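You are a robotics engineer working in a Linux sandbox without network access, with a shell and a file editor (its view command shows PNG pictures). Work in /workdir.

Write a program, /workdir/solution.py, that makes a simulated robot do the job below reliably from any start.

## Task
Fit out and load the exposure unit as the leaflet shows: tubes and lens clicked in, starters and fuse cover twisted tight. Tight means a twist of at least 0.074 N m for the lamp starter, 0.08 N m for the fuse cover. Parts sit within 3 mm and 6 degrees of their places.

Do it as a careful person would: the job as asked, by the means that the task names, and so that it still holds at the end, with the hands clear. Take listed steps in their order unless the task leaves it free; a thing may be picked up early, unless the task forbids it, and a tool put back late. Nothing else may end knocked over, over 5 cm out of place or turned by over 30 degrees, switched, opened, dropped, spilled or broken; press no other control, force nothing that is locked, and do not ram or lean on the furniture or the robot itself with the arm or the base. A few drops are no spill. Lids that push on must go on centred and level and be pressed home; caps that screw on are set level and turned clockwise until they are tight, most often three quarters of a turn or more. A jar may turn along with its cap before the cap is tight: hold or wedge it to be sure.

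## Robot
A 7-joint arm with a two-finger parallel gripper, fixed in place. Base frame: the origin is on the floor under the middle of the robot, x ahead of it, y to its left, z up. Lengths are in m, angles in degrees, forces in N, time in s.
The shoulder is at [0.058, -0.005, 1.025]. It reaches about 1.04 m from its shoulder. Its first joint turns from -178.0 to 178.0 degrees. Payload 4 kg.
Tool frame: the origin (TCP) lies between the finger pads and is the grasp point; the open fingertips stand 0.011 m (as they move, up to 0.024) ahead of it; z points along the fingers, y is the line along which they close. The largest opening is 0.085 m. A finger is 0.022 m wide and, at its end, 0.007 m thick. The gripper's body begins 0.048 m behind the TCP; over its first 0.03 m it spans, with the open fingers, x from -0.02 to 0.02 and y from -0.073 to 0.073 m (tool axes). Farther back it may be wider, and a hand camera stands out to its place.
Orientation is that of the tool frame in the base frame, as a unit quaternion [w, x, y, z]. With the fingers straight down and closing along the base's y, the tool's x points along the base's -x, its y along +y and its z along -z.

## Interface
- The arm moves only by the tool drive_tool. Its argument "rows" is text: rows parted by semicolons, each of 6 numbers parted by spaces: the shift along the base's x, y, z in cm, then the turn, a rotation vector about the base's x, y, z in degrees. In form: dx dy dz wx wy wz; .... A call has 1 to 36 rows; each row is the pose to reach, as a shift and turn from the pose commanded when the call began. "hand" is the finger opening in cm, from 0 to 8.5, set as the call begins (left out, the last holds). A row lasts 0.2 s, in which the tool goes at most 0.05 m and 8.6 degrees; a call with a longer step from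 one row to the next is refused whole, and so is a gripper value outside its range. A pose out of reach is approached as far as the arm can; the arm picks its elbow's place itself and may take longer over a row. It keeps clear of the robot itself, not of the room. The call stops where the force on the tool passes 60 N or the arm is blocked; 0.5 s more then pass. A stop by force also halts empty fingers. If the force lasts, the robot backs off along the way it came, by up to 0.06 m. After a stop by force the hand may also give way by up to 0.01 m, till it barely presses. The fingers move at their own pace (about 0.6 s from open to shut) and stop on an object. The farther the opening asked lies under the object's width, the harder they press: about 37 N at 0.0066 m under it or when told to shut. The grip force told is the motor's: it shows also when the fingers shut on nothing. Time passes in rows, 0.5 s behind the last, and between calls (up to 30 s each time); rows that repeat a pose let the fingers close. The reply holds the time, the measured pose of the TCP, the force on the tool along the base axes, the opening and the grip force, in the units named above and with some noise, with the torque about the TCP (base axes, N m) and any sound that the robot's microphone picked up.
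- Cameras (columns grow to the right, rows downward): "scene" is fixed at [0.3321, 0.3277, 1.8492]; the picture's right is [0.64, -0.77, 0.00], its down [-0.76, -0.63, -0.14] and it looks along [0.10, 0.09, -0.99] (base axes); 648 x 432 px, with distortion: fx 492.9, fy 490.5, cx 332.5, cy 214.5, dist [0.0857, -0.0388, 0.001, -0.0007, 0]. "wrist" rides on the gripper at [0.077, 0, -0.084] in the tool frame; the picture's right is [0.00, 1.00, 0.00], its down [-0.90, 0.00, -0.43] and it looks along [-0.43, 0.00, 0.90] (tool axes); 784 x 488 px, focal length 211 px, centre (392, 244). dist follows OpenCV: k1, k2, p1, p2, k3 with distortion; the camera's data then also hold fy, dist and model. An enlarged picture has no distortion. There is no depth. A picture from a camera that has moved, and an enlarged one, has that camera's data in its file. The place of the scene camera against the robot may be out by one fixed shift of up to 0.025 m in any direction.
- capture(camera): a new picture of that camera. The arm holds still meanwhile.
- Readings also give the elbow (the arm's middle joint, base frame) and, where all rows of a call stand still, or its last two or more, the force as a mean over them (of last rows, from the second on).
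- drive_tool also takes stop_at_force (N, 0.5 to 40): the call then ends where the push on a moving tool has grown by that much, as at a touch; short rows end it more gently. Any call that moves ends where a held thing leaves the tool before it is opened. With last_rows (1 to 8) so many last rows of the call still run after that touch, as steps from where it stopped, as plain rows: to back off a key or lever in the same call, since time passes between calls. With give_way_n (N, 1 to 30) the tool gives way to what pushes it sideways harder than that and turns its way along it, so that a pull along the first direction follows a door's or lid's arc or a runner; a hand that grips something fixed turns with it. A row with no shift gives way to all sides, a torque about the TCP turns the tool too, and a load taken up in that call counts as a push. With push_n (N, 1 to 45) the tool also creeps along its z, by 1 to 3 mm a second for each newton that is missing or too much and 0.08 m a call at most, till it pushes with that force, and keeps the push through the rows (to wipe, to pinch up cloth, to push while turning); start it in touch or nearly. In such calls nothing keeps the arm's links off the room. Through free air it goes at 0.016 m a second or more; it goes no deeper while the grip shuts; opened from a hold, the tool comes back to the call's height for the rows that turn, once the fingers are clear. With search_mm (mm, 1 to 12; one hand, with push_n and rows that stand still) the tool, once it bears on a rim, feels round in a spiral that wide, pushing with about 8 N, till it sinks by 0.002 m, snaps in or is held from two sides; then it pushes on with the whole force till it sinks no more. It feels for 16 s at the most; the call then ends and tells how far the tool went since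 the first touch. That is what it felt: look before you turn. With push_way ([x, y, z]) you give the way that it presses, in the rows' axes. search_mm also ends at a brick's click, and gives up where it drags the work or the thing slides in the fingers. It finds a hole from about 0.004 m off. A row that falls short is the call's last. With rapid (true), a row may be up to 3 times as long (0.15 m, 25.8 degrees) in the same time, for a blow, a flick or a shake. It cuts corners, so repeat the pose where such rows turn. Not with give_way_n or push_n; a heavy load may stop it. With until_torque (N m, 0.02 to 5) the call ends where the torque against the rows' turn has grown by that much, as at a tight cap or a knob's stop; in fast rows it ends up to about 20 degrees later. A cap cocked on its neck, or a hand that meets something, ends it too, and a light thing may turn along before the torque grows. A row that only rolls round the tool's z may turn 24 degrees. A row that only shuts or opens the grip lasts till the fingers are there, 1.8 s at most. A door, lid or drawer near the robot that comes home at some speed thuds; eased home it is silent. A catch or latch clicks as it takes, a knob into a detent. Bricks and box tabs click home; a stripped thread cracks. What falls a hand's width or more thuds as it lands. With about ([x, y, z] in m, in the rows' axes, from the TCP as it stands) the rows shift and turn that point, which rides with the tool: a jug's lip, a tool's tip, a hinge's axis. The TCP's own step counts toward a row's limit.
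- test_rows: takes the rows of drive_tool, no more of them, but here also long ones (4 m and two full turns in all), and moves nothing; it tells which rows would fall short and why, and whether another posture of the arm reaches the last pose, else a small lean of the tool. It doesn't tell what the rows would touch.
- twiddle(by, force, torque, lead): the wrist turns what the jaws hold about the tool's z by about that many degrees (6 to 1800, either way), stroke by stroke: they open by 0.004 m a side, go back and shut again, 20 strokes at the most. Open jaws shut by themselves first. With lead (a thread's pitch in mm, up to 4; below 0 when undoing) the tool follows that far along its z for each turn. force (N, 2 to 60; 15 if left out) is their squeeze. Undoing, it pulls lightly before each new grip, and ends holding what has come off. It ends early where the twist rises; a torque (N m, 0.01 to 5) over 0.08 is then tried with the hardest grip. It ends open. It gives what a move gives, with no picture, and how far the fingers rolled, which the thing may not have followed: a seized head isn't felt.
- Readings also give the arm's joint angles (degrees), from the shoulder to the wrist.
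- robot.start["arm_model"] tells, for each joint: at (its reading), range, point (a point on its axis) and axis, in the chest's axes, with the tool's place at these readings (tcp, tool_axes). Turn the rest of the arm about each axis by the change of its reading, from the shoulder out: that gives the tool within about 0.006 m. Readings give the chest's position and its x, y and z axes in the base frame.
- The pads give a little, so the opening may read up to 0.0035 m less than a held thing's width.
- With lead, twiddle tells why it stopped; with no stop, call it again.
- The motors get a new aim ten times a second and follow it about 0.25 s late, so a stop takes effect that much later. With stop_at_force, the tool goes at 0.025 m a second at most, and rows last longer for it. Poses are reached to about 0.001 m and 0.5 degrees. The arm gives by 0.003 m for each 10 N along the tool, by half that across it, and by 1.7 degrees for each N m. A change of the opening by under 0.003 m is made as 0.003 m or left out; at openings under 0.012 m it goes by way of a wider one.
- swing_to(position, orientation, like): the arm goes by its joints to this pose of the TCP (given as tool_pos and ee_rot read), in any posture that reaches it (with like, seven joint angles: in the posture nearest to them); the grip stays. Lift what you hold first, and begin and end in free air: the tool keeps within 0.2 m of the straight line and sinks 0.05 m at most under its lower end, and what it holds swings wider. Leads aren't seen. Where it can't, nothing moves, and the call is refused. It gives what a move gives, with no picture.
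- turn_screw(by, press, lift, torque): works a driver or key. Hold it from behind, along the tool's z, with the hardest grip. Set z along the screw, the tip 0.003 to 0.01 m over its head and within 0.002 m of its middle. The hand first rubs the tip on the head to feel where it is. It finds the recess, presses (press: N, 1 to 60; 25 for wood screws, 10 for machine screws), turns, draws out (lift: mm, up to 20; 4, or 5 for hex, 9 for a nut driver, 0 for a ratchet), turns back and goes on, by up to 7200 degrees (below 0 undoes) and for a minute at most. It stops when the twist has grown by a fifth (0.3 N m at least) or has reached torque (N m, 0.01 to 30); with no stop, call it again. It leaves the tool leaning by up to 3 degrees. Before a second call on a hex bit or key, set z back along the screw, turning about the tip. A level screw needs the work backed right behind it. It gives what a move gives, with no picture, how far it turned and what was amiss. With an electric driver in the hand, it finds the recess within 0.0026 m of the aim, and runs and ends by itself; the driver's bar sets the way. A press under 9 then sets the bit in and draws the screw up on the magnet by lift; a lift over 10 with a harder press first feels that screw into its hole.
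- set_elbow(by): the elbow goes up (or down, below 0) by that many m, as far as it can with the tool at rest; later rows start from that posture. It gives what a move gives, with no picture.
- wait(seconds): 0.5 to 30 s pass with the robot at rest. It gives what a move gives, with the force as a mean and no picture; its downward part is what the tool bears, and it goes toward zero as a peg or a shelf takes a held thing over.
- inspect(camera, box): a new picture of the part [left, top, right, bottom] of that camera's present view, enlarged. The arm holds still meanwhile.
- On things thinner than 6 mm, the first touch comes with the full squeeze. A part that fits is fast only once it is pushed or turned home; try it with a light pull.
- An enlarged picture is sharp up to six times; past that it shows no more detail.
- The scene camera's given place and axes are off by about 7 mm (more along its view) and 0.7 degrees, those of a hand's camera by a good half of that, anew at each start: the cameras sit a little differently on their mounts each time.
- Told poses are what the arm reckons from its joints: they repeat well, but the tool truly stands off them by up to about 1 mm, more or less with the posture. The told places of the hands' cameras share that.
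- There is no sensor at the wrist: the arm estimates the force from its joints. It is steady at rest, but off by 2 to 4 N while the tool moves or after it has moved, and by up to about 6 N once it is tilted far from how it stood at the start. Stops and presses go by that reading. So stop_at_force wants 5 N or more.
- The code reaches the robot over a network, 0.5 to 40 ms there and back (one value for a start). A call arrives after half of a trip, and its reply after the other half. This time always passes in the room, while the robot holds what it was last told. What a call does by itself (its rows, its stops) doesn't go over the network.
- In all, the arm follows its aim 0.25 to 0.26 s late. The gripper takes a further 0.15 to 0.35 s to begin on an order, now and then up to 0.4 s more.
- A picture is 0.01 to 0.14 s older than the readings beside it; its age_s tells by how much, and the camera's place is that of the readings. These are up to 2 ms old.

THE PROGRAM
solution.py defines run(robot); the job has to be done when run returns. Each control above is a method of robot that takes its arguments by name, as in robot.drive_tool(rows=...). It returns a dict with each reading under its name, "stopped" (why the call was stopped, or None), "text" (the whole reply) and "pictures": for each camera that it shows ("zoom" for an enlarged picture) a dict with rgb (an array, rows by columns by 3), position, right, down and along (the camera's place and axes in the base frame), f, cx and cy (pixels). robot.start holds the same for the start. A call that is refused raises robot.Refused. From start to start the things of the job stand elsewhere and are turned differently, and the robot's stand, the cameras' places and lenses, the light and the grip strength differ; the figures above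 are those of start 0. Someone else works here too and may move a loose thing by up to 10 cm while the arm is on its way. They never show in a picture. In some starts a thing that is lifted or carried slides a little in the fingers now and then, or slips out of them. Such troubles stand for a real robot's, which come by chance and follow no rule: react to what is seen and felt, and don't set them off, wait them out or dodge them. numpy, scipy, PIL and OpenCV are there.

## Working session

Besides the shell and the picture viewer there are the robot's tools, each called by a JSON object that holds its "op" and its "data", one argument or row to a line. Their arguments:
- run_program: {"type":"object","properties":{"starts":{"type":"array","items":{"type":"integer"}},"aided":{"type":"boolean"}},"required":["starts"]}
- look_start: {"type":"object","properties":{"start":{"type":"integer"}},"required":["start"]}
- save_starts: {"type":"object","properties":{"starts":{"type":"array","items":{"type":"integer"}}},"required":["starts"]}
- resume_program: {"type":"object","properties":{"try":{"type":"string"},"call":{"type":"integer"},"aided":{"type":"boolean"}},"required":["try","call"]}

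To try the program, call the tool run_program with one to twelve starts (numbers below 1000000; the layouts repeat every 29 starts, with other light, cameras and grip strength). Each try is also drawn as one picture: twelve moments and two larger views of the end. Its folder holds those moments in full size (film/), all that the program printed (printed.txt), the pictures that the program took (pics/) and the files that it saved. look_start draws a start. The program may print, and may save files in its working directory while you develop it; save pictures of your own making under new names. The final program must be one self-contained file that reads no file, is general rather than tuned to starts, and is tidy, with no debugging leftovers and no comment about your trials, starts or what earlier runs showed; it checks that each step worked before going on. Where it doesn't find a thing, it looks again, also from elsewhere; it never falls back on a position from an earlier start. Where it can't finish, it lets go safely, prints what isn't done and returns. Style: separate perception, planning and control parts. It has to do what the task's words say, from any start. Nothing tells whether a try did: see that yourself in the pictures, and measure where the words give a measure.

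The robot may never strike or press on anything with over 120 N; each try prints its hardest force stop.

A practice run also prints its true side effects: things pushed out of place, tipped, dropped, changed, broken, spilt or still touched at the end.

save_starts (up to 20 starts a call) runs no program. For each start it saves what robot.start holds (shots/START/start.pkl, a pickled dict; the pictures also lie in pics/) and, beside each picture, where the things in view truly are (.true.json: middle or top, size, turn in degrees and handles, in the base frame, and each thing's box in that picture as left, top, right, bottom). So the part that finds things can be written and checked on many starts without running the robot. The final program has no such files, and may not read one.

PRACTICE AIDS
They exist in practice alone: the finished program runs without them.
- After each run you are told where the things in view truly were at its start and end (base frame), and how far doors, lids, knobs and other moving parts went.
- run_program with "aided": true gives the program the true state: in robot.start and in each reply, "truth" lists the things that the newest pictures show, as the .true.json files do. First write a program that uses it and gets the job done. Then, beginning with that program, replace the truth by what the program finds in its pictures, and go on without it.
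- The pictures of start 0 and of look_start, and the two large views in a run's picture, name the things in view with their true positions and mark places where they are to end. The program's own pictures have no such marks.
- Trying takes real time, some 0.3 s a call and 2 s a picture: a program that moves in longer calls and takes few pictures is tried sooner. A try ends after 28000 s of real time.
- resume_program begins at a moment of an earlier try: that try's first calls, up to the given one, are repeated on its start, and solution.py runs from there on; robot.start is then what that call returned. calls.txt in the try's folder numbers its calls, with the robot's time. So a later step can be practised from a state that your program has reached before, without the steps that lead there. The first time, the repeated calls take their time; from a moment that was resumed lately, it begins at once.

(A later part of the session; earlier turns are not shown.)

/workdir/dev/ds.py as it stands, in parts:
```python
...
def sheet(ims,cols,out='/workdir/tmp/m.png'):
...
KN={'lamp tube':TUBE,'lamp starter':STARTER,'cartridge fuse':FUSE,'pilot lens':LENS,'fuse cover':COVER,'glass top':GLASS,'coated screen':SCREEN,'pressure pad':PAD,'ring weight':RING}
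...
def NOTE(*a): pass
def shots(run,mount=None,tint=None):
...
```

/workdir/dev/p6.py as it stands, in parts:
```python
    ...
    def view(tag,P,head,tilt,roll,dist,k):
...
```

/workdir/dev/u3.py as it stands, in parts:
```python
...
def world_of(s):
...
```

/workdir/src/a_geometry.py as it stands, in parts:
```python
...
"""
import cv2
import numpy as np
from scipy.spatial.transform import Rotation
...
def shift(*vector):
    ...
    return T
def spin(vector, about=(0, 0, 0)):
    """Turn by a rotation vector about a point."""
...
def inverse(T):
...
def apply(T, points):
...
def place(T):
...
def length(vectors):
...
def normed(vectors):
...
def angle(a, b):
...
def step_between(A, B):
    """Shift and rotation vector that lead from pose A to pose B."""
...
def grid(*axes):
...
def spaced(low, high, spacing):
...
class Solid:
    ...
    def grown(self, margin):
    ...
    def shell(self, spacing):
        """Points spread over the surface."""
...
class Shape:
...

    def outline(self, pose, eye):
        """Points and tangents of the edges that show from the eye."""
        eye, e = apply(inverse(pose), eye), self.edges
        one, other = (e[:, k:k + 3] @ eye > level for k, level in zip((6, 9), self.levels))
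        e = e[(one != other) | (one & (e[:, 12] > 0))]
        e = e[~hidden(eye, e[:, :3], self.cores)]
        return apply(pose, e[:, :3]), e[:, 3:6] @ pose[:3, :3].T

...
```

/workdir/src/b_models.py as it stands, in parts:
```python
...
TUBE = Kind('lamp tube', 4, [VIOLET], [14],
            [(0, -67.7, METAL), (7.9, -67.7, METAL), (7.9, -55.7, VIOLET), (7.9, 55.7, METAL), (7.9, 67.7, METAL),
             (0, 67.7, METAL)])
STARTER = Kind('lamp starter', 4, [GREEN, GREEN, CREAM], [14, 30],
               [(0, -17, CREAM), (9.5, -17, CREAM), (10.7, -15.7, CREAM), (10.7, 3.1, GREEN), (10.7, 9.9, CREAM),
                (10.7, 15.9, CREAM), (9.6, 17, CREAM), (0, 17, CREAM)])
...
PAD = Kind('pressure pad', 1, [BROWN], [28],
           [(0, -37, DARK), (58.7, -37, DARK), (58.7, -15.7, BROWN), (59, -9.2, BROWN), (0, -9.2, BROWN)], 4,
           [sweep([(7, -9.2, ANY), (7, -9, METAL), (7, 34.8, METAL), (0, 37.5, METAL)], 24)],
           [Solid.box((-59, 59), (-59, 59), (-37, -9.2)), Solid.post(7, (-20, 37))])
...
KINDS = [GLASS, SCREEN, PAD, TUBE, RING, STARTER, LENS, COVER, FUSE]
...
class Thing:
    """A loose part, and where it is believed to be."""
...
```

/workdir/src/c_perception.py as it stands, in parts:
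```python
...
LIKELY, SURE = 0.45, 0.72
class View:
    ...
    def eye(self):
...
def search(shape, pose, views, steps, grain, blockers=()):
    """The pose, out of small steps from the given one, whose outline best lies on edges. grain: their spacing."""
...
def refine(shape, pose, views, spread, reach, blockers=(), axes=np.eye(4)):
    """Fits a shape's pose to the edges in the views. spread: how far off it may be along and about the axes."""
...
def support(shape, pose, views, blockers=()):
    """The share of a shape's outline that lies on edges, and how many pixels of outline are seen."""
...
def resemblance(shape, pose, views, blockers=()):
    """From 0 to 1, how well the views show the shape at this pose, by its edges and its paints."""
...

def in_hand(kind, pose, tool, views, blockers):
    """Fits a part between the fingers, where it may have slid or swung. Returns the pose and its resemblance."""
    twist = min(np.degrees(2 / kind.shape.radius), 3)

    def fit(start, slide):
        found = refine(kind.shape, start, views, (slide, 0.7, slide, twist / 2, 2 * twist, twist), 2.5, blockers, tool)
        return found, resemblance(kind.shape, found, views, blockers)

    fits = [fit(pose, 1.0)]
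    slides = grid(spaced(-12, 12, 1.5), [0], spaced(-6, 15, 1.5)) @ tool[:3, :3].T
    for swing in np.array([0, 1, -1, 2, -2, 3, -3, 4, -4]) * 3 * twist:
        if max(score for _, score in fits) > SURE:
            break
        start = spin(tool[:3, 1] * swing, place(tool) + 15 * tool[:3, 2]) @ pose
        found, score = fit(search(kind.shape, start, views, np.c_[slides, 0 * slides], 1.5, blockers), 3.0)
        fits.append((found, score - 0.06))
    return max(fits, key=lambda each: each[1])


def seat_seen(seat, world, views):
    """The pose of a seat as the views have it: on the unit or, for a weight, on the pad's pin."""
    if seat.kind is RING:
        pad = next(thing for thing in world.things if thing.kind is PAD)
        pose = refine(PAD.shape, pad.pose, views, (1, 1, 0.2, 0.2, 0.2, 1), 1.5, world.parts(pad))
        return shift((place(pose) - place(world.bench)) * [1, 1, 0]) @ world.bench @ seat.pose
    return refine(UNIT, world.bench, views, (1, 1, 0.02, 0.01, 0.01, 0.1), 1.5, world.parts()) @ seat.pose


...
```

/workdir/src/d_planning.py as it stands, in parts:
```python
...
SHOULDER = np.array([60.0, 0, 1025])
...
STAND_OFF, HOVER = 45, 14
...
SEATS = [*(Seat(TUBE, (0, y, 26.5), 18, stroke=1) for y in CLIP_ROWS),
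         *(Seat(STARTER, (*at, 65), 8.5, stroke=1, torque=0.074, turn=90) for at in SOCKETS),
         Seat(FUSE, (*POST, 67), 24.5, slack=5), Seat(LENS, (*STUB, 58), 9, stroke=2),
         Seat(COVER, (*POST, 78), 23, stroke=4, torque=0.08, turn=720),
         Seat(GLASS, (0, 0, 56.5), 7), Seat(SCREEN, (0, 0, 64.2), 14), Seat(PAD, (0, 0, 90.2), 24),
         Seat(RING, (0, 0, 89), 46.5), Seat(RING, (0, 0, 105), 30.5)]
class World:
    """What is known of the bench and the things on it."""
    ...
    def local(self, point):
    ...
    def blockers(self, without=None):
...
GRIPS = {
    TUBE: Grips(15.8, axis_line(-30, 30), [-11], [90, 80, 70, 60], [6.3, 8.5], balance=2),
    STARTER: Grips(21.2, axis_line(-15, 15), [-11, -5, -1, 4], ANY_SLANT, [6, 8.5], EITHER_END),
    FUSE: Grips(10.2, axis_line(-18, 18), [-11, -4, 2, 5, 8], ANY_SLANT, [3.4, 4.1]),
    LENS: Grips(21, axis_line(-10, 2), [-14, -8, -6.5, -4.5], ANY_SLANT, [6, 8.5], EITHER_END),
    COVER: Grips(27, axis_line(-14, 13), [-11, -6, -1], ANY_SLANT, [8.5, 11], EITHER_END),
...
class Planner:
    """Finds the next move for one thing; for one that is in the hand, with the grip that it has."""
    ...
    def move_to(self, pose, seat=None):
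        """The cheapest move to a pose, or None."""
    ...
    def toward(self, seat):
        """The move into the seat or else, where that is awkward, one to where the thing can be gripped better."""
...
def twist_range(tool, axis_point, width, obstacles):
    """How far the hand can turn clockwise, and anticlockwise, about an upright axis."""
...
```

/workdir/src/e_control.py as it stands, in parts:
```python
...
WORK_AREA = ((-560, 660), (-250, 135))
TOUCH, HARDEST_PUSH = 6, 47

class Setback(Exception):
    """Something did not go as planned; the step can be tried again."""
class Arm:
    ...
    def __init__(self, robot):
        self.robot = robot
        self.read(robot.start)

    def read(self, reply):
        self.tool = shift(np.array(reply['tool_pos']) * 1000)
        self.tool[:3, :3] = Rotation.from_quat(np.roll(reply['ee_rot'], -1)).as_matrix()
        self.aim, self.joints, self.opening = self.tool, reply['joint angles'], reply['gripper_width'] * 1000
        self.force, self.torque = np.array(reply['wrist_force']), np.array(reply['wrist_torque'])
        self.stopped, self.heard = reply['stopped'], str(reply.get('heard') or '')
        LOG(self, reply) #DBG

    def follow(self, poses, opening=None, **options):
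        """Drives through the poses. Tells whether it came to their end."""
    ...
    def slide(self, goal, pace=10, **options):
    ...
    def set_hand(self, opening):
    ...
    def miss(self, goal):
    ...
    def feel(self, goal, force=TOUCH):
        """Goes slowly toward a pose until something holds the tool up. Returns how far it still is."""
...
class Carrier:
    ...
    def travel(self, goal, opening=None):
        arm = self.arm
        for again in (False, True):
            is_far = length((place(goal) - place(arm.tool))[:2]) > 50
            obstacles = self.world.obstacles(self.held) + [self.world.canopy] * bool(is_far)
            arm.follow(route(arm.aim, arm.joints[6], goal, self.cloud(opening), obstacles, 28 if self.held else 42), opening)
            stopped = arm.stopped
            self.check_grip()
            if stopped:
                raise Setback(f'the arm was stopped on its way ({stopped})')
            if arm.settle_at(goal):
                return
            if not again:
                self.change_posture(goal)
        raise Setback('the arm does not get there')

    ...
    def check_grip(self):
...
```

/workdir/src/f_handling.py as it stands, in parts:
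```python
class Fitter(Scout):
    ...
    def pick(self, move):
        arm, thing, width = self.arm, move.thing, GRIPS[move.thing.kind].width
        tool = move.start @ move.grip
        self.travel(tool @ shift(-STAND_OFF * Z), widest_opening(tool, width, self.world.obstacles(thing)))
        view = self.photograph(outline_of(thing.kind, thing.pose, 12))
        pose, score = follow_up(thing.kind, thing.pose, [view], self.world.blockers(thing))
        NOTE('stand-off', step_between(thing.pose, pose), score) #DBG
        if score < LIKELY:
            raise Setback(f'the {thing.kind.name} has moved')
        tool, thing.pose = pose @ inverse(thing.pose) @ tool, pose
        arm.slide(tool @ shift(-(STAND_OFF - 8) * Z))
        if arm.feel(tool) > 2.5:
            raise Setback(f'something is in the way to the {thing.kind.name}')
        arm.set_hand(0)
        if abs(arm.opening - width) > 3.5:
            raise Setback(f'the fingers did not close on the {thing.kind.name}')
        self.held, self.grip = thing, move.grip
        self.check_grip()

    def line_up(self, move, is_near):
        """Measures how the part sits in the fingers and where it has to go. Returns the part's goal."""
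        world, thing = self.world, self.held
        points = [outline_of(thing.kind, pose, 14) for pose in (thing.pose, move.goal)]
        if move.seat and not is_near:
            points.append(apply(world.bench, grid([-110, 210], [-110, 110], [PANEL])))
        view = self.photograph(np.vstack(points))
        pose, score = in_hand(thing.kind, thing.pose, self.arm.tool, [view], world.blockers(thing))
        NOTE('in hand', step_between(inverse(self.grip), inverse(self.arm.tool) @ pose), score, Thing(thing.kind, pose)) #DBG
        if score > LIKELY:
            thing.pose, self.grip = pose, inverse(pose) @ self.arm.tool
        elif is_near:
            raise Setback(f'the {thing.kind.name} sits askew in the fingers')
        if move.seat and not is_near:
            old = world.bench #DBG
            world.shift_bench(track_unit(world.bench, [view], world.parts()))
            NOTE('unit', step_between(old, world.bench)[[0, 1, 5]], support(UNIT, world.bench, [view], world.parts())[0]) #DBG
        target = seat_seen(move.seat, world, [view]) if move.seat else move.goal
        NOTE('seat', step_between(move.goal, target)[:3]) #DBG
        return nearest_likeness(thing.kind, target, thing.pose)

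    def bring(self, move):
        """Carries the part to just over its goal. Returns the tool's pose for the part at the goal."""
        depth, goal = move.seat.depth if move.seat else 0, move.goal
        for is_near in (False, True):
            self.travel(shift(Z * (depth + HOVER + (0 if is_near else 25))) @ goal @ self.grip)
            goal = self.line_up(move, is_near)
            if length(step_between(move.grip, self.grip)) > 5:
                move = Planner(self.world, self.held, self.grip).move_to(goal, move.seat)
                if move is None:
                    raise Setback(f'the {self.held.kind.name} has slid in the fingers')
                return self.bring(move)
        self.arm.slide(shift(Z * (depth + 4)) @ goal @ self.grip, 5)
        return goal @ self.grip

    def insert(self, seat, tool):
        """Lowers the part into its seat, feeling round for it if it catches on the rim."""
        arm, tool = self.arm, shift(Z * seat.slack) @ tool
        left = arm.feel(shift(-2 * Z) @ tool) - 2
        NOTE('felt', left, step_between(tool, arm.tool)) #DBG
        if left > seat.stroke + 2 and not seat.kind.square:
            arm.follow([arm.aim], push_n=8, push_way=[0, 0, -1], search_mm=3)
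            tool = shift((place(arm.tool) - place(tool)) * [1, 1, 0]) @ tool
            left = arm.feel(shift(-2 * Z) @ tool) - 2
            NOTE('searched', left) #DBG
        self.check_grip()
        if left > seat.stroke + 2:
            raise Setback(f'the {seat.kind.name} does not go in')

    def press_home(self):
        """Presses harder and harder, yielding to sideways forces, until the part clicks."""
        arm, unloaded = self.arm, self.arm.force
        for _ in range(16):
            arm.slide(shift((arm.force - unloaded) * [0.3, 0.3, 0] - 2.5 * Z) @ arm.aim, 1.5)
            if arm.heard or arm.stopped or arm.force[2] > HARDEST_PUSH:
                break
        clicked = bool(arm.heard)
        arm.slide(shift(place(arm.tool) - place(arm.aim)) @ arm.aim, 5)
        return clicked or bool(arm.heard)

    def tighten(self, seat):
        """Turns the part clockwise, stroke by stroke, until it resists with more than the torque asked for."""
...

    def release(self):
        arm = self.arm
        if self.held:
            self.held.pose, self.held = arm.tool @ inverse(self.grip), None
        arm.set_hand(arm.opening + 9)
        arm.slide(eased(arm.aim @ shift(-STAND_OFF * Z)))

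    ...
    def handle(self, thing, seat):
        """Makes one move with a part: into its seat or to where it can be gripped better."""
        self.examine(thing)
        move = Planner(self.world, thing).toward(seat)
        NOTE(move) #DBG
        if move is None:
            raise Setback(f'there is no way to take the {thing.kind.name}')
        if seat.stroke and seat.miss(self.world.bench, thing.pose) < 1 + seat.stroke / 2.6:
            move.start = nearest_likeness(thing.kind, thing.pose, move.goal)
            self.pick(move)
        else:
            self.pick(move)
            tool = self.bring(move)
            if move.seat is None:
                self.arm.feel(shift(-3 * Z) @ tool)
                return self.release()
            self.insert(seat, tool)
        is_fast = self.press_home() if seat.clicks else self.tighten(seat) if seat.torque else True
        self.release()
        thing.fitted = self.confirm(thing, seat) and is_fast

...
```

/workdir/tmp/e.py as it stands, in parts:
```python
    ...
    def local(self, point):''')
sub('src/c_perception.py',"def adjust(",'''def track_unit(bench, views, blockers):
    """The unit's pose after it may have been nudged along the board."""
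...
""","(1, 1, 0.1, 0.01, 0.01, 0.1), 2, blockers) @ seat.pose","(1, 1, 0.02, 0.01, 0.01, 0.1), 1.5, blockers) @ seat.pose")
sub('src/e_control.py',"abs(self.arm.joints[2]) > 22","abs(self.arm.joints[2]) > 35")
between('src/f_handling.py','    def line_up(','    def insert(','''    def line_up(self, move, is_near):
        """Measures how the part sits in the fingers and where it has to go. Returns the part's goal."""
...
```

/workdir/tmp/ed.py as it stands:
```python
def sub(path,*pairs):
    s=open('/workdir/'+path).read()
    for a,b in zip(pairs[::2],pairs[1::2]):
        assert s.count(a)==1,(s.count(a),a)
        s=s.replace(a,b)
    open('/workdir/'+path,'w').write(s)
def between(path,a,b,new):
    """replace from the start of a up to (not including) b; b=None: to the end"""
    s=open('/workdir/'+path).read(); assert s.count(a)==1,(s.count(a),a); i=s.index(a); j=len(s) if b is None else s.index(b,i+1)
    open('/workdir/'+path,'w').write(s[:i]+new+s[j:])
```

View /workdir/tmp/m.png

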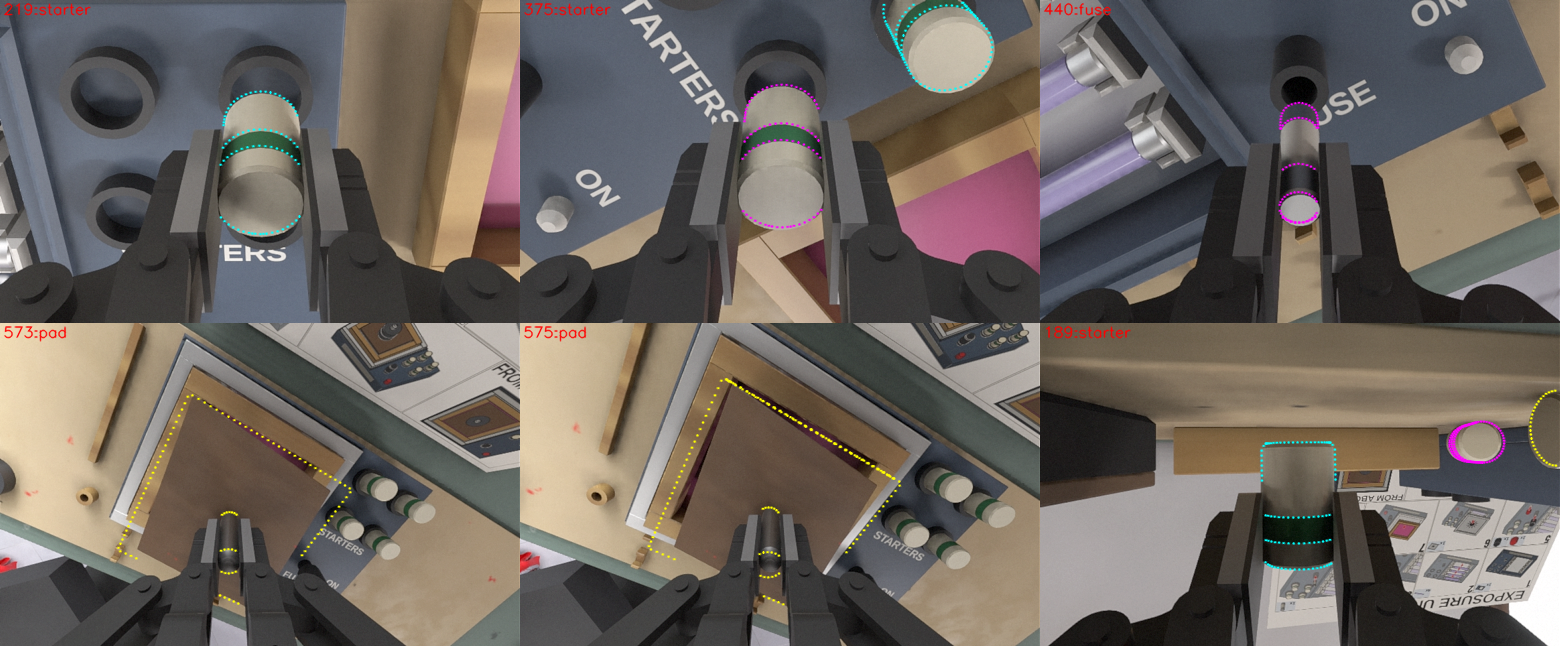

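```bash
cd /workdir/tmp; cat > e1.py <<'E'
from ed import *
sub('src/a_geometry.py','import cv2\n','import copy\n\nimport cv2\n',
'''    def outline(self, pose, eye):''','''    def squeezed(self, way, factor):
        """The shape as it looks when it is pressed together along a direction."""
        shape, S = copy.copy(self), np.eye(3) + (factor - 1) * np.outer(way, way)
        shape.edges = np.c_[self.edges[:, :3] @ S, self.edges[:, 3:6] @ S, self.edges[:, 6:]]
        shape.patches = np.c_[self.patches[:, :3] @ S, self.patches[:, 3:]]
        shape.cores = [solid.grown(solid.half * [1, 1, 0] * (factor - 1) * 1.2) for solid in self.cores]
        return shape

    def outline(self, pose, eye):''')
between('src/c_perception.py','def in_hand(','def seat_seen(','''def in_hand(kind, pose, tool, view, blockers):
    """Fits a part between the fingers, where it may have slid, swung or been squashed. Returns the pose and a score."""
    twist = min(np.degrees(2 / kind.shape.radius), 3)

    def fit(shape, start, slide):
        found = refine(shape, start, [view], (slide, 0.7, slide, twist / 2, 2 * twist, twist), 2.5, blockers, tool)
        score = (resemblance(shape, found, [view], blockers) + support(shape, found, [view], blockers)[0]) / 2
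        return score - 0.06 * (slide > 1), found, shape

    closing = tool[:3, 1] @ pose[:3, :3]
    shapes = [kind.shape.squeezed(closing, factor) for factor in spaced(0.74, 1, 0.02)] if kind is PAD else [kind.shape]
    fits = sorted((fit(shape, pose, 1) for shape in shapes), key=lambda each: -each[0])
    shapes = [shape for _, _, shape in fits[:3]]
    slides = grid(spaced(-12, 12, 1.5), [0], spaced(-6, 15, 1.5)) @ tool[:3, :3].T
    for swing in np.array([0, 1, -1, 2, -2, 3, -3, 4, -4]) * 3 * twist:
        if max(each[0] for each in fits) > SURE + 0.04:
            break
        start = spin(tool[:3, 1] * swing, place(tool) + 15 * tool[:3, 2]) @ pose
        fits += [fit(shape, search(shape, start, [view], np.c_[slides, 0 * slides], 1.5, blockers), 3) for shape in shapes]
    score, found, _ = max(fits, key=lambda each: each[0])
    sight = normed(place(pose) - view.eye)
    vague = np.clip((place(found) - place(pose)) @ sight, -1.5, 1.5) * (not kind.square or kind is PAD)
    return shift(-vague * sight) @ found, score


''')
sub('src/e_control.py','''        self.robot = robot
        self.read(robot.start)
''','''        self.robot, self.clicked = robot, False
        self.read(robot.start)
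''','''        self.stopped, self.heard = reply['stopped'], str(reply.get('heard') or '')
''','''        self.stopped, self.heard = reply['stopped'], str(reply.get('heard') or '')
        for sound in re.findall('snap|click|pop', self.heard):
            self.clicked = sound != 'pop'
''')
sub('src/a_geometry.py','import copy\n','import copy\nimport re\n')
sub('src/f_handling.py','''        self.held, self.grip = thing, move.grip
''','''        self.held, self.grip = thing, move.grip @ shift(place(inverse(tool) @ arm.tool) * [1, 0, 1])
''','self.arm.tool, [view], world.blockers(thing))\n        NOTE(\'in hand\'','self.arm.tool, view, world.blockers(thing))\n        NOTE(\'in hand\'',
'''        if score > LIKELY:
            thing.pose, self.grip = pose, inverse(pose) @ self.arm.tool
        elif is_near:''','''        if score > LIKELY + 0.05:
            thing.pose, self.grip = pose, inverse(pose) @ self.arm.tool
        elif is_near and move.seat:''')
between('src/f_handling.py','    def bring(','    def release(','''    def bring(self, move):
        """Carries the part to just over its goal. Returns the tool's pose for the part at the goal."""
        for _ in range(3):
            depth, goal = move.seat.depth if move.seat else 0, move.goal
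            for is_near in (False, True):
                self.travel(shift(Z * (depth + HOVER + (0 if is_near else 25))) @ goal @ self.grip)
                goal = self.line_up(move, is_near)
                if length(step_between(move.grip, self.grip)) > 6:
                    break
            else:
                self.arm.slide(shift(Z * (depth + 4)) @ goal @ self.grip, 5)
                return goal @ self.grip
            move = Planner(self.world, self.held, self.grip).move_to(goal, move.seat)
            if move is None:
                break
        raise Setback(f'the {self.held.kind.name} has slid in the fingers')

    def insert(self, seat, tool):
        """Lowers the part into its seat, feeling round for it if it catches on the rim."""
        arm, tool = self.arm, shift(Z * seat.slack) @ tool
        left = arm.feel(shift(-2 * Z) @ tool) - 2
        NOTE('felt', left, step_between(tool, arm.tool)) #DBG
        if left > seat.stroke + 3 and not seat.kind.square:
            arm.follow([arm.aim], push_n=8, push_way=[0, 0, -1], search_mm=3)
            tool = shift((place(arm.tool) - place(tool)) * [1, 1, 0]) @ tool
            left = arm.feel(shift(-2 * Z) @ tool) - 2
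            NOTE('searched', left) #DBG
        self.check_grip()
        if left > seat.stroke + 3:
            raise Setback(f'the {seat.kind.name} does not go in')

    def press_home(self):
        """Presses harder and harder, yielding to sideways forces, until the part clicks. Tells whether it did."""
        arm, unloaded = self.arm, self.arm.force
        for _ in range(14):
            if arm.clicked or arm.force[2] > FIRM_PUSH:
                break
            arm.slide(shift((arm.force - unloaded) * [0.3, 0.3, 0] - 2.5 * Z) @ arm.aim, 1.5)
        if not arm.clicked:
            arm.follow([arm.aim] * 12, push_n=HARDEST_PUSH, push_way=[0, 0, -1])
        arm.slide(arm.tool, 5)
        return arm.clicked

    def tighten(self, seat):
        """Turns the part clockwise, stroke by stroke, until the fingers slip round it. Tells whether they do."""
        arm, width, turned = self.arm, GRIPS[seat.kind].width, 0
        obstacles, centre = self.world.obstacles(self.held), place(self.held.pose)
        for _ in range(20):
            wanted = max(seat.turn - turned, 0) + 60
            ahead, back = twist_range(arm.aim, centre, width, obstacles)
            if ahead < min(wanted, ahead + back - 20):
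                back = min(back, wanted - ahead + 10)
                arm.set_hand(width + 8)
                arm.follow(twist(arm.aim, centre, -back, 0))
                ahead += back
            arm.set_hand(0)
            self.check_grip()
            stroke, torques = min(ahead, wanted), []
            turned += stroke
            poses = twist(arm.aim, centre, stroke, seat.pitch * (turned < seat.turn + 90))
            for batch in [poses[:-3]] + [[pose] for pose in poses[-3:]] if turned > seat.turn else [poses]:
                if not arm.follow(batch):
                    raise Setback(f'the hand was stopped turning the {seat.kind.name}')
                torques.append(arm.torque[2])
            arm.set_hand(width + 8)
            NOTE('turned', turned, ahead, back, np.array(torques), np.mean(torques) - arm.torque[2]) #DBG
            if turned > seat.turn + 20 and np.mean(torques) - arm.torque[2] > seat.torque:
                return True
            if turned > seat.turn + 400:
                break
        return False

''')
sub('src/e_control.py','TOUCH, HARDEST_PUSH = 6, 47','TOUCH, FIRM_PUSH, HARDEST_PUSH = 6, 32, 45')
sub('src/f_handling.py','''        arm.set_hand(arm.opening + 9)
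''','''        arm.set_hand(max(arm.opening, width + 9))
''','''        arm = self.arm
        if self.held:
            self.held.pose''','''        arm = self.arm
        width = GRIPS[self.held.kind].width if self.held else arm.opening
        if self.held:
            self.held.pose''','''        if seat.stroke and seat.miss(''','''        self.arm.clicked = False
        if seat.stroke and seat.miss(''')
E
python e1.py; cd ../dev; cat > t9.py <<'E'
from ds import *
V=shots('015_start10'); calls=[e['call'] for e in V.log]; ims=[]
for c in (573,575,620,622,189,219,375,440):
    v=V[calls.index(c)]; e=v.e; K={k.name:k for k in KINDS}
    w=World(e['bench']); w.things=[Thing(K[n],T) for n,T,f,h in e['things']]; th=[t for t,x in zip(w.things,e['things']) if x[3]][0]
    t=min([t for t in e['truth'] if KN.get(t['name']) is th.kind],key=lambda t:length(np.array(t['centre'])*1000-place(th.pose)))
    t0=time.time(); p,s=in_hand(th.kind,th.pose,e['tool'],v,w.blockers(th))
    print(c,th.kind.name,'prior err',place(th.pose)-np.array(t['centre'])*1000,'err',place(p)-np.array(t['centre'])*1000,'tilt %.1f/%s'%(angle(p[:3,2],Z),t['tilt']),'s %.2f'%s,'%.1fs'%(time.time()-t0))
E
python t9.py; cat u3.py
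```

```text
573 pressure pad prior err [0.2  0.53 0.41] err [-0.33 -0.06  0.8 ] tilt 0.8/0 s 0.85 0.1s
575 pressure pad prior err [-0.85  1.81  3.36] err [-0.38  0.63  3.94] tilt 1.8/3 s 0.84 0.2s
620 pressure pad prior err [ 0.25  0.72 -1.48] err [ 0.39  0.28 -1.78] tilt 1.2/0 s 0.77 0.2s
622 pressure pad prior err [-0.04  0.01 -2.32] err [-0.26  0.52 -1.84] tilt 0.7/1 s 0.71 0.6s
189 lamp starter prior err [0.18 0.34 0.33] err [0.47 0.17 0.33] tilt 0.5/1 s 0.68 0.1s
219 lamp starter prior err [0.25 1.09 0.58] err [0.1  0.59 0.92] tilt 0.4/0 s 0.99 0.0s
375 lamp starter prior err [0.52 0.55 0.11] err [0.4  0.13 0.4 ] tilt 0.8/0 s 0.98 0.0s
440 fuse prior err [0.23 0.25 0.15] err [-0.06 -0.03  0.4 ] tilt 0.2/0 s 0.88 0.0s
from ds import *
for k,g in GRIPS.items(): print(k.name,len(g.costs),g.costs.min(),np.median(g.costs))
def world_of(s):
    tr=json.load(open(f'/workdir/shots/{s}/pics/000_scene.true.json')); tr=tr if isinstance(tr,list) else tr['things']
    tw=json.load(open(f'/workdir/shots/{s}/pics/000_wrist.true.json')); tw=tw if isinstance(tw,list) else tw['things']
    tr=tr+[t for t in tw if all(t['centre']!=u['centre'] for u in tr)]
    W=World(truth_bench(tr))
    for t in tr:
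        if t['name'] in KN:
            k=KN[t['name']]; T=tpose(t)
            if k is not TUBE: T=shift(0.5*Z)@T
            if k is GLASS: T=shift(place(T))@spin(Z*heading(W.bench[:3,0]))
            W.things.append(Thing(k,T))
    return W
if __name__=='__main__':
  for s in map(int,sys.argv[1:]):
    W=world_of(s); out=[]; t0=time.process_time()
    for seat in SEATS:
        c=[t for t in W.things if t.kind is seat.kind and not t.fitted]
        if not c: out.append('-'); continue
        o=seat.kind.name.split()[-1][:4]+':'
        for n in range(4):
            m=cheapest(Planner(W,t).toward(seat) for t in c)
            if m is None: o+='NONE'; W.things.remove(c[0]); break
            o+='%s%.1f(%d,%d)'%('' if m.seat else 'S' if m.goal[2,2]**2>0.9 else 'L',m.cost,tilt(m.start@m.grip),tilt(m.goal@m.grip)); m.thing.pose=m.goal; c=[m.thing]
            if m.seat: m.thing.fitted=True; break
        out.append(o)
    print(s,'%.0fs'%(time.process_time()-t0),' '.join(out),flush=True)
```

```bash
cd /workdir/tmp; cat > e1.py <<'E'
from ed import *
sub('src/f_handling.py',"""                    raise Setback(f'the hand was stopped turning the {seat.kind.name}')
""","""                    return False
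""")
E
python e1.py; cd ../dev; export OMP_NUM_THREADS=1 OPENBLAS_NUM_THREADS=1; (python u3.py $(seq 0 2 28) > ../tmp/u3a.txt &  python u3.py $(seq 1 2 27) > ../tmp/u3b.txt; wait); cat ../tmp/u3a.txt ../tmp/u3b.txt | grep -E '^[0-9]' | sort -n | sed -E 's/tube:/t/g; s/star:/s/g; s/weig:/w/g' | cut -c1-420
```

```text
0 5s t0.4(0,22) tNONE t0.6(0,15) t0.9(7,7) s3.3(23,23) sS5.5(44,45)3.2(23,23) sS5.6(37,51)2.4(15,15) sS5.9(45,45)2.4(15,15) fuse:0.6(7,8) lens:2.7(8,8) cove:0.4(8,8) top:2.6(8,8) scre:3.5(15,15) pad:0.2(15,15) w1.2(15,15) w1.2(16,15)
1 7s t0.4(0,15) t0.8(0,7) t0.7(0,7) t0.9(7,0) sL1.3(0,0)S5.9(44,45)2.4(15,15) sL2.6(15,0)S5.9(44,45)2.4(15,15) sS6.0(37,51)0.9(15,15) sS6.9(38,51)0.8(8,8) fuse:0.4(0,0) lens:1.5(0,0) cove:0.3(0,0) top:1.4(0,0) scre:3.5(15,15) pad:0.0(8,8) w0.8(8,7) w0.8(8,8)
2 6s t0.4(0,15) t0.4(0,15) t1.0(7,7) t2.3(7,0) sL1.4(0,0)S6.2(44,45)1.0(15,15) sL1.5(0,0)S6.2(44,45)0.9(15,15) sS7.2(29,59)0.2(7,8) sS8.0(37,51)0.2(0,0) fuse:0.4(0,0) lens:1.5(0,0) cove:S7.2(27,59)0.3(0,0) top:1.4(0,0) scre:2.9(15,15) pad:0.0(0,0) w0.6(0,0) w1.3(19,0)
3 6s t0.4(0,15) t0.4(0,15) t0.9(7,7) t1.7(7,0) sL1.7(0,0)S6.8(44,45)0.9(15,15) sL2.7(14,14)S7.1(37,51)0.9(8,8) sS9.1(29,59)0.1(0,0) sS9.1(30,59)0.2(0,0) fuse:1.0(15,15) lens:1.5(0,0) cove:0.3(0,0) top:1.4(0,0) scre:2.0(0,0) pad:0.0(0,0) w0.6(0,0) w0.8(11,8)
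4 6s t0.4(0,15) t0.4(0,15) t1.0(7,7) t2.3(7,0) sL2.0(14,15)S6.1(44,45)1.0(15,15) sS6.1(32,59)0.9(15,15) sS6.3(44,45)0.2(8,8) sS6.7(37,51)0.2(0,0) fuse:0.4(0,0) lens:5.7(30,59) cove:0.3(0,0) top:1.4(0,0) scre:2.0(0,0) pad:0.0(7,0) w0.6(0,0) w0.6(0,0)
5 5s t0.4(0,15) t1.4(7,7) t1.6(15,7) tNONE sL1.4(0,0)S6.3(44,45)2.4(15,15) sS6.8(44,45)2.4(15,15) sS10.0(29,59)0.9(15,15) sNONE fuse:0.4(0,0) lens:1.5(0,0) cove:0.3(0,0) top:1.4(0,0) scre:2.4(8,8) pad:0.0(8,8) w0.7(8,7) w0.8(7,8)
6 4s t0.4(0,15) t0.8(0,7) t0.8(7,7) t1.5(7,0) sS6.2(30,59)2.8(23,23) sS6.3(37,51)2.6(15,15) sS6.6(45,45)1.0(15,15) sNONE fuse:0.4(0,0) lens:2.1(0,0) cove:0.3(0,0) top:1.4(0,0) scre:2.9(15,15) pad:0.1(8,15) w0.8(7,7) w1.7(5,30)
7 7s t0.4(0,15) t0.5(0,15) t1.2(7,7) t2.2(7,0) sL1.5(0,0)5.8(58,31) sL1.5(0,0)5.9(58,31) sS4.9(6,51)0.1(0,0) sS5.9(37,51)0.2(0,0) fuse:0.6(8,8) lens:1.5(0,0) cove:0.3(0,0) top:1.4(0,0) scre:2.0(0,0) pad:0.0(8,8) w0.6(0,0) w0.6(0,0)
8 5s t0.6(10,17) t0.5(7,15) t1.9(7,7) t2.9(24,20) sL1.6(0,0)6.0(58,30) sL3.3(14,15)6.1(58,30) sS8.3(30,59)0.1(0,0) sS8.7(40,51)0.2(0,0) fuse:S10.1(30,59)0.4(0,0) lens:1.5(0,0) cove:L3.2(15,0)5.8(58,30) top:1.4(0,0) scre:2.0(0,0) pad:0.0(0,0) w0.9(15,7) w1.0(16,7)
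9 5s t0.6(10,17) t0.5(7,15) t1.4(7,7) t2.9(24,20) sL2.0(15,15)S6.3(37,51)0.1(0,0) sL2.3(15,0)S6.3(37,51)0.2(0,0) sS6.6(30,59)0.1(0,0) sS7.0(30,59)0.2(0,0) fuse:0.5(0,0) lens:1.7(0,0) cove:0.3(0,0) top:1.4(0,0) scre:2.0(0,0) pad:0.0(0,0) w0.6(0,0) w0.8(8,8)
10 6s t0.5(0,15) t0.5(7,15) t1.1(7,7) t2.6(12,10) sL1.4(0,0)S6.0(30,59)0.1(0,0) sS5.9(29,59)0.2(0,0) sS6.1(37,51)0.1(0,0) sS7.2(30,59)0.2(0,0) fuse:0.4(0,0) lens:1.6(0,0) cove:0.3(0,0) top:1.4(0,0) scre:2.0(0,0) pad:0.0(8,8) w0.7(0,0) w0.7(0,0)
11 6s t1.4(7,15) t3.7(36,33) tNONE tNONE s0.3(7,8) sL1.4(0,0)S6.4(37,51)0.3(0,0) sL1.5(0,0)S6.6(45,45)0.1(0,0) sS9.5(29,59)0.9(15,15) fuse:0.4(0,0) lens:1.6(0,0) cove:L1.3(1,0)5.9(58,30) top:1.4(0,0) scre:2.0(0,0) pad:0.0(0,0) w0.6(0,0) w0.6(0,0)
12 6s t0.4(0,14) t0.4(0,14) t0.8(7,7) t1.7(7,0) sL1.4(0,0)S5.8(51,37)2.6(15,15) sL1.7(0,0)S5.7(44,45)2.2(15,15) s1.2(15,15) s0.7(7,8) fuse:0.4(0,0) lens:1.5(0,0) cove:0.3(0,0) top:1.4(0,0) scre:4.8(31,31) pad:0.4(23,23) w0.6(0,0) w0.6(0,0)
13 5s t0.4(0,15) t0.8(0,7) t0.8(7,7) t1.5(7,0) sL1.5(0,0)S5.9(44,45)3.0(23,23) sL2.5(15,0)S6.3(37,51)2.9(23,23) sL4.5(14,14)S5.9(38,51)2.2(15,15) s5.8(58,31) fuse:0.5(0,0) lens:1.5(0,0) cove:0.3(0,0) top:1.4(0,0) scre:4.6(31,31) pad:0.0(8,8) w0.8(8,7) w0.8(8,8)
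14 6s t0.6(10,17) t0.5(7,15) t1.6(12,12) t2.5(12,10) sL3.4(15,0)S5.7(44,45)0.2(7,8) sS6.0(37,51)0.4(7,8) sS6.9(29,59)0.1(0,0) s7.7(58,31) fuse:0.5(0,0) lens:1.5(0,0) cove:0.3(0,0) top:1.4(0,0) scre:2.0(0,0) pad:0.0(0,0) w0.6(0,0) w0.6(0,0)
15 5s t0.4(0,15) t0.4(0,15) t1.5(7,7) t2.6(17,10) sS6.3(44,45)0.1(0,0) sS6.0(44,45)0.2(0,0) sS6.8(30,59)0.1(0,0) sS8.2(29,59)0.2(0,0) fuse:0.4(0,0) lens:1.5(0,0) cove:0.3(0,0) top:1.4(0,0) scre:2.4(8,8) pad:0.0(0,0) w0.9(14,7) w1.2(9,15)
16 6s t0.4(0,15) t0.4(0,15) t1.5(7,7) t2.6(17,10) s0.1(0,0) sL3.4(0,0)S6.0(45,45)0.2(0,0) sS6.1(44,45)0.1(0,0) sS6.2(44,45)0.2(0,0) fuse:0.6(8,7) lens:1.5(0,0) cove:0.3(0,0) top:1.4(0,0) scre:2.0(0,0) pad:0.0(7,0) w0.6(0,0) w0.6(0,0)
17 6s t0.4(0,15) t0.8(0,7) t1.0(7,7) t1.9(15,0) sL1.3(0,0)S6.1(44,45)2.2(15,15) s1.9(23,23) sL3.3(0,0)S6.1(45,45)0.4(8,8) sS6.4(37,51)0.4(8,8) fuse:0.5(0,0) lens:1.5(0,0) cove:0.3(0,0) top:1.4(0,0) scre:2.0(0,0) pad:0.0(2,8) w0.7(0,0) w0.7(0,0)
18 6s t0.4(0,15) t0.4(0,15) t0.9(7,7) t2.3(7,0) sL1.3(0,0)5.2(58,31) sL1.8(0,0)S5.9(52,37)1.8(23,23) sL2.6(15,15)S5.9(44,45)0.8(15,15) sS7.4(29,59)0.4(7,8) fuse:0.4(0,0) lens:1.5(0,0) cove:0.3(0,0) top:1.4(0,0) scre:2.5(8,8) pad:0.2(15,15) w0.6(0,0) w0.6(0,0)
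19 6s t0.4(0,15) t0.4(0,15) t1.0(7,7) t2.0(17,10) sL1.2(0,0)5.7(59,31) sL1.5(0,0)S6.6(44,45)0.5(8,8) sL2.5(15,15)S6.7(44,45)0.1(0,0) s5.5(57,23) fuse:S9.8(29,59)0.4(0,0) lens:6.0(37,37) cove:0.3(0,0) top:1.4(0,0) scre:2.0(0,0) pad:0.0(0,0) w0.8(14,8) w1.7(24,8)
20 6s t0.4(0,15) t0.4(0,15) t1.0(7,7) t2.3(7,0) sL1.4(0,0)S6.3(44,45)1.0(15,15) sS5.7(51,37)0.9(15,15) sS6.5(44,45)0.2(7,8) sS7.6(44,45)0.2(0,0) fuse:0.4(0,0) lens:1.5(0,0) cove:0.3(0,0) top:1.4(0,0) scre:2.0(0,0) pad:0.0(0,0) w0.6(0,0) w0.9(15,8)
21 5s t0.4(0,15) t0.4(0,15) t1.2(7,7) t2.3(17,10) s0.4(7,8) sL2.6(0,0)S6.3(44,45)0.5(8,8) sS8.8(30,59)0.1(0,0) sS10.1(37,51)0.2(0,0) fuse:0.4(0,0) lens:2.0(8,8) cove:0.7(15,15) top:1.4(0,0) scre:2.0(0,0) pad:0.0(0,0) w0.6(0,0) w1.3(5,15)
22 5s t0.4(0,15) t0.5(7,15) t1.3(7,7) t3.0(24,20) sL3.8(15,14)S6.5(44,45)0.1(0,0) sS6.1(29,59)0.2(0,0) sS7.1(29,59)0.1(0,0) sS9.6(37,51)0.2(0,0) fuse:0.4(0,0) lens:1.6(0,0) cove:0.4(8,8) top:1.4(0,0) scre:2.0(0,0) pad:0.0(0,0) w0.6(0,0) w0.9(15,8)
23 6s t0.4(0,15) t0.4(0,15) t1.5(7,7) t2.6(17,10) sL1.9(0,0)S6.4(45,45)0.1(0,0) sS5.9(44,45)0.2(0,0) sS6.8(29,59)0.1(0,0) sS8.6(30,59)0.2(0,0) fuse:0.4(0,0) lens:L1.5(15,0)6.4(29,59) cove:0.3(0,0) top:1.4(0,0) scre:2.0(0,0) pad:0.0(0,0) w0.6(20,0) w1.4(0,23)
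24 6s t0.4(0,15) t0.5(0,15) t1.2(7,7) t2.2(7,0) sL1.5(0,0)S6.3(51,37)0.2(0,0) sL1.5(0,0)S6.3(51,37)0.2(0,0) sS6.5(44,45)0.1(0,0) sS8.2(33,59)0.2(0,0) fuse:0.4(0,0) lens:1.7(0,0) cove:0.3(0,0) top:1.4(0,0) scre:2.0(0,0) pad:0.0(0,0) w0.6(0,0) w1.2(3,15)
25 7s t0.4(0,15) t0.4(0,15) t0.9(7,7) t1.1(7,0) sL1.2(0,0)S6.2(44,45)0.9(15,15) sL2.0(15,15)S6.3(44,45)0.9(8,8) sL2.1(0,0)S6.2(44,45)0.1(0,0) sS6.1(44,45)0.2(0,0) fuse:0.4(0,0) lens:L2.3(14,15)5.6(29,59) cove:0.8(15,15) top:1.4(0,0) scre:2.0(0,0) pad:0.0(0,8) w0.6(0,0) w1.1(20,8)
26 6s t0.5(0,15) t0.5(7,15) t1.1(7,7) t2.6(12,10) sL1.4(0,0)S6.5(37,51)0.1(0,0) sL1.5(0,0)S6.6(44,45)0.2(0,0) sL2.3(14,15)S6.3(37,51)0.1(0,0) sS7.7(29,59)0.2(0,0) fuse:0.4(0,0) lens:1.6(0,0) cove:0.4(8,8) top:1.4(0,0) scre:2.0(0,0) pad:0.0(0,0) w0.6(0,0) w1.5(3,23)
27 6s t0.4(0,15) t0.5(0,15) t1.2(7,7) t2.8(7,0) sL3.0(0,0)S7.0(45,45)0.3(7,8) sS5.9(37,51)0.3(0,0) sL7.5(15,0)S6.2(37,51)0.1(0,0) sS9.0(30,59)0.2(0,0) fuse:0.6(8,8) lens:1.5(0,0) cove:0.3(0,0) top:1.4(0,0) scre:2.0(0,0) pad:0.0(0,0) w1.0(15,7) w1.0(9,15)
28 5s t0.4(0,15) t0.4(0,15) t0.9(7,7) t1.7(7,0) s0.9(15,15) sL1.3(0,0)S6.3(45,45)0.9(8,8) sS9.0(29,59)0.1(0,0) sNONE fuse:0.6(8,8) lens:1.5(0,0) cove:0.3(0,0) top:1.4(0,0) scre:2.7(0,0) pad:0.0(0,0) w0.6(0,0) w0.6(0,0)
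```

```bash
cd /workdir/dev; export OMP_NUM_THREADS=1 OPENBLAS_NUM_THREADS=1; cat > u8.py <<'E'
from u3 import *
def plot(W,marks,label):
    k=0.62; im=np.full((int(480*k),int(1200*k),3),255,np.uint8); B=inverse(W.bench)
    px=lambda P:[tuple(int(v) for v in ((p[0]+560)*k,(200-p[1])*k)) for p in apply(B,P)]
    for s in W.obstacles():
        if s.half.max()>260 and s.half[2]>100: continue
        P=s.shell(max(s.half.max()/3,3)); h=cv2.convexHull(np.array(px(P))); cv2.polylines(im,[h],True,(120,120,120),1)
    for t in W.things:
        if t.kind is STARTER: cv2.circle(im,px(apply(t.pose,[[0,0,17]]))[0],2,(0,160,0),-1)
    for t in marks:
        for s in t.solids: cv2.polylines(im,[cv2.convexHull(np.array(px(s.shell(4))))],True,(0,0,255),2)
    c=px(SHOULDER[None])[0]
    for r in (300,500,700): cv2.circle(im,c,int(r*k),(255,160,0),1)
    cv2.putText(im,label,(3,14),0,0.5,(0,0,255),1,cv2.LINE_AA); return im
if __name__=='__main__':
  ims=[]
  for s in map(int,sys.argv[1:]):
    W=world_of(s); bad=[]
    for t in W.things:
        if t.kind in (TUBE,STARTER):
            seat=[x for x in SEATS if x.kind is t.kind][1]
            P=Planner(W,t)
            if P.toward(seat) is None: bad.append(t); print(s,t.kind.name,W.local(place(t.pose)).round(),'axis',(inverse(W.bench)@t.pose)[:3,2].round(2),'grips',len(P.grips),'dist',length((place(t.pose)-SHOULDER)[:2]).round())
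    ims.append(plot(W,bad,str(s)))
  sheet(ims,2)
E
python u8.py 0 5 6 11 28 27 | grep -E '^[0-9]'
```

```text
0 lamp tube [ -34. -140.   12.] axis [1. 0. 0.] grips 14 dist 591.0
0 lamp tube [ 135. -140.   12.] axis [1. 0. 0.] grips 16 dist 590.0
0 lamp tube [ -34. -186.   12.] axis [1. 0. 0.] grips 24 dist 545.0
0 lamp tube [ 125. -246.   -4.] axis [ 1.   -0.07  0.  ] grips 12 dist 483.0
5 lamp tube [  70. -222.   -4.] axis [-1.   -0.03  0.  ] grips 0 dist 452.0
5 lamp starter [ 215. -226.   -2.] axis [-1.    0.05  0.  ] grips 0 dist 476.0
6 lamp starter [442. -35.  12.] axis [0.6 0.8 0. ] grips 0 dist 775.0
11 lamp tube [ -34. -140.   12.] axis [1. 0. 0.] grips 0 dist 434.0
11 lamp tube [ -81. -220.   -4.] axis [1. 0. 0.] grips 0 dist 355.0
28 lamp starter [ 219. -228.   -2.] axis [-0.98 -0.17  0.  ] grips 0 dist 430.0
```

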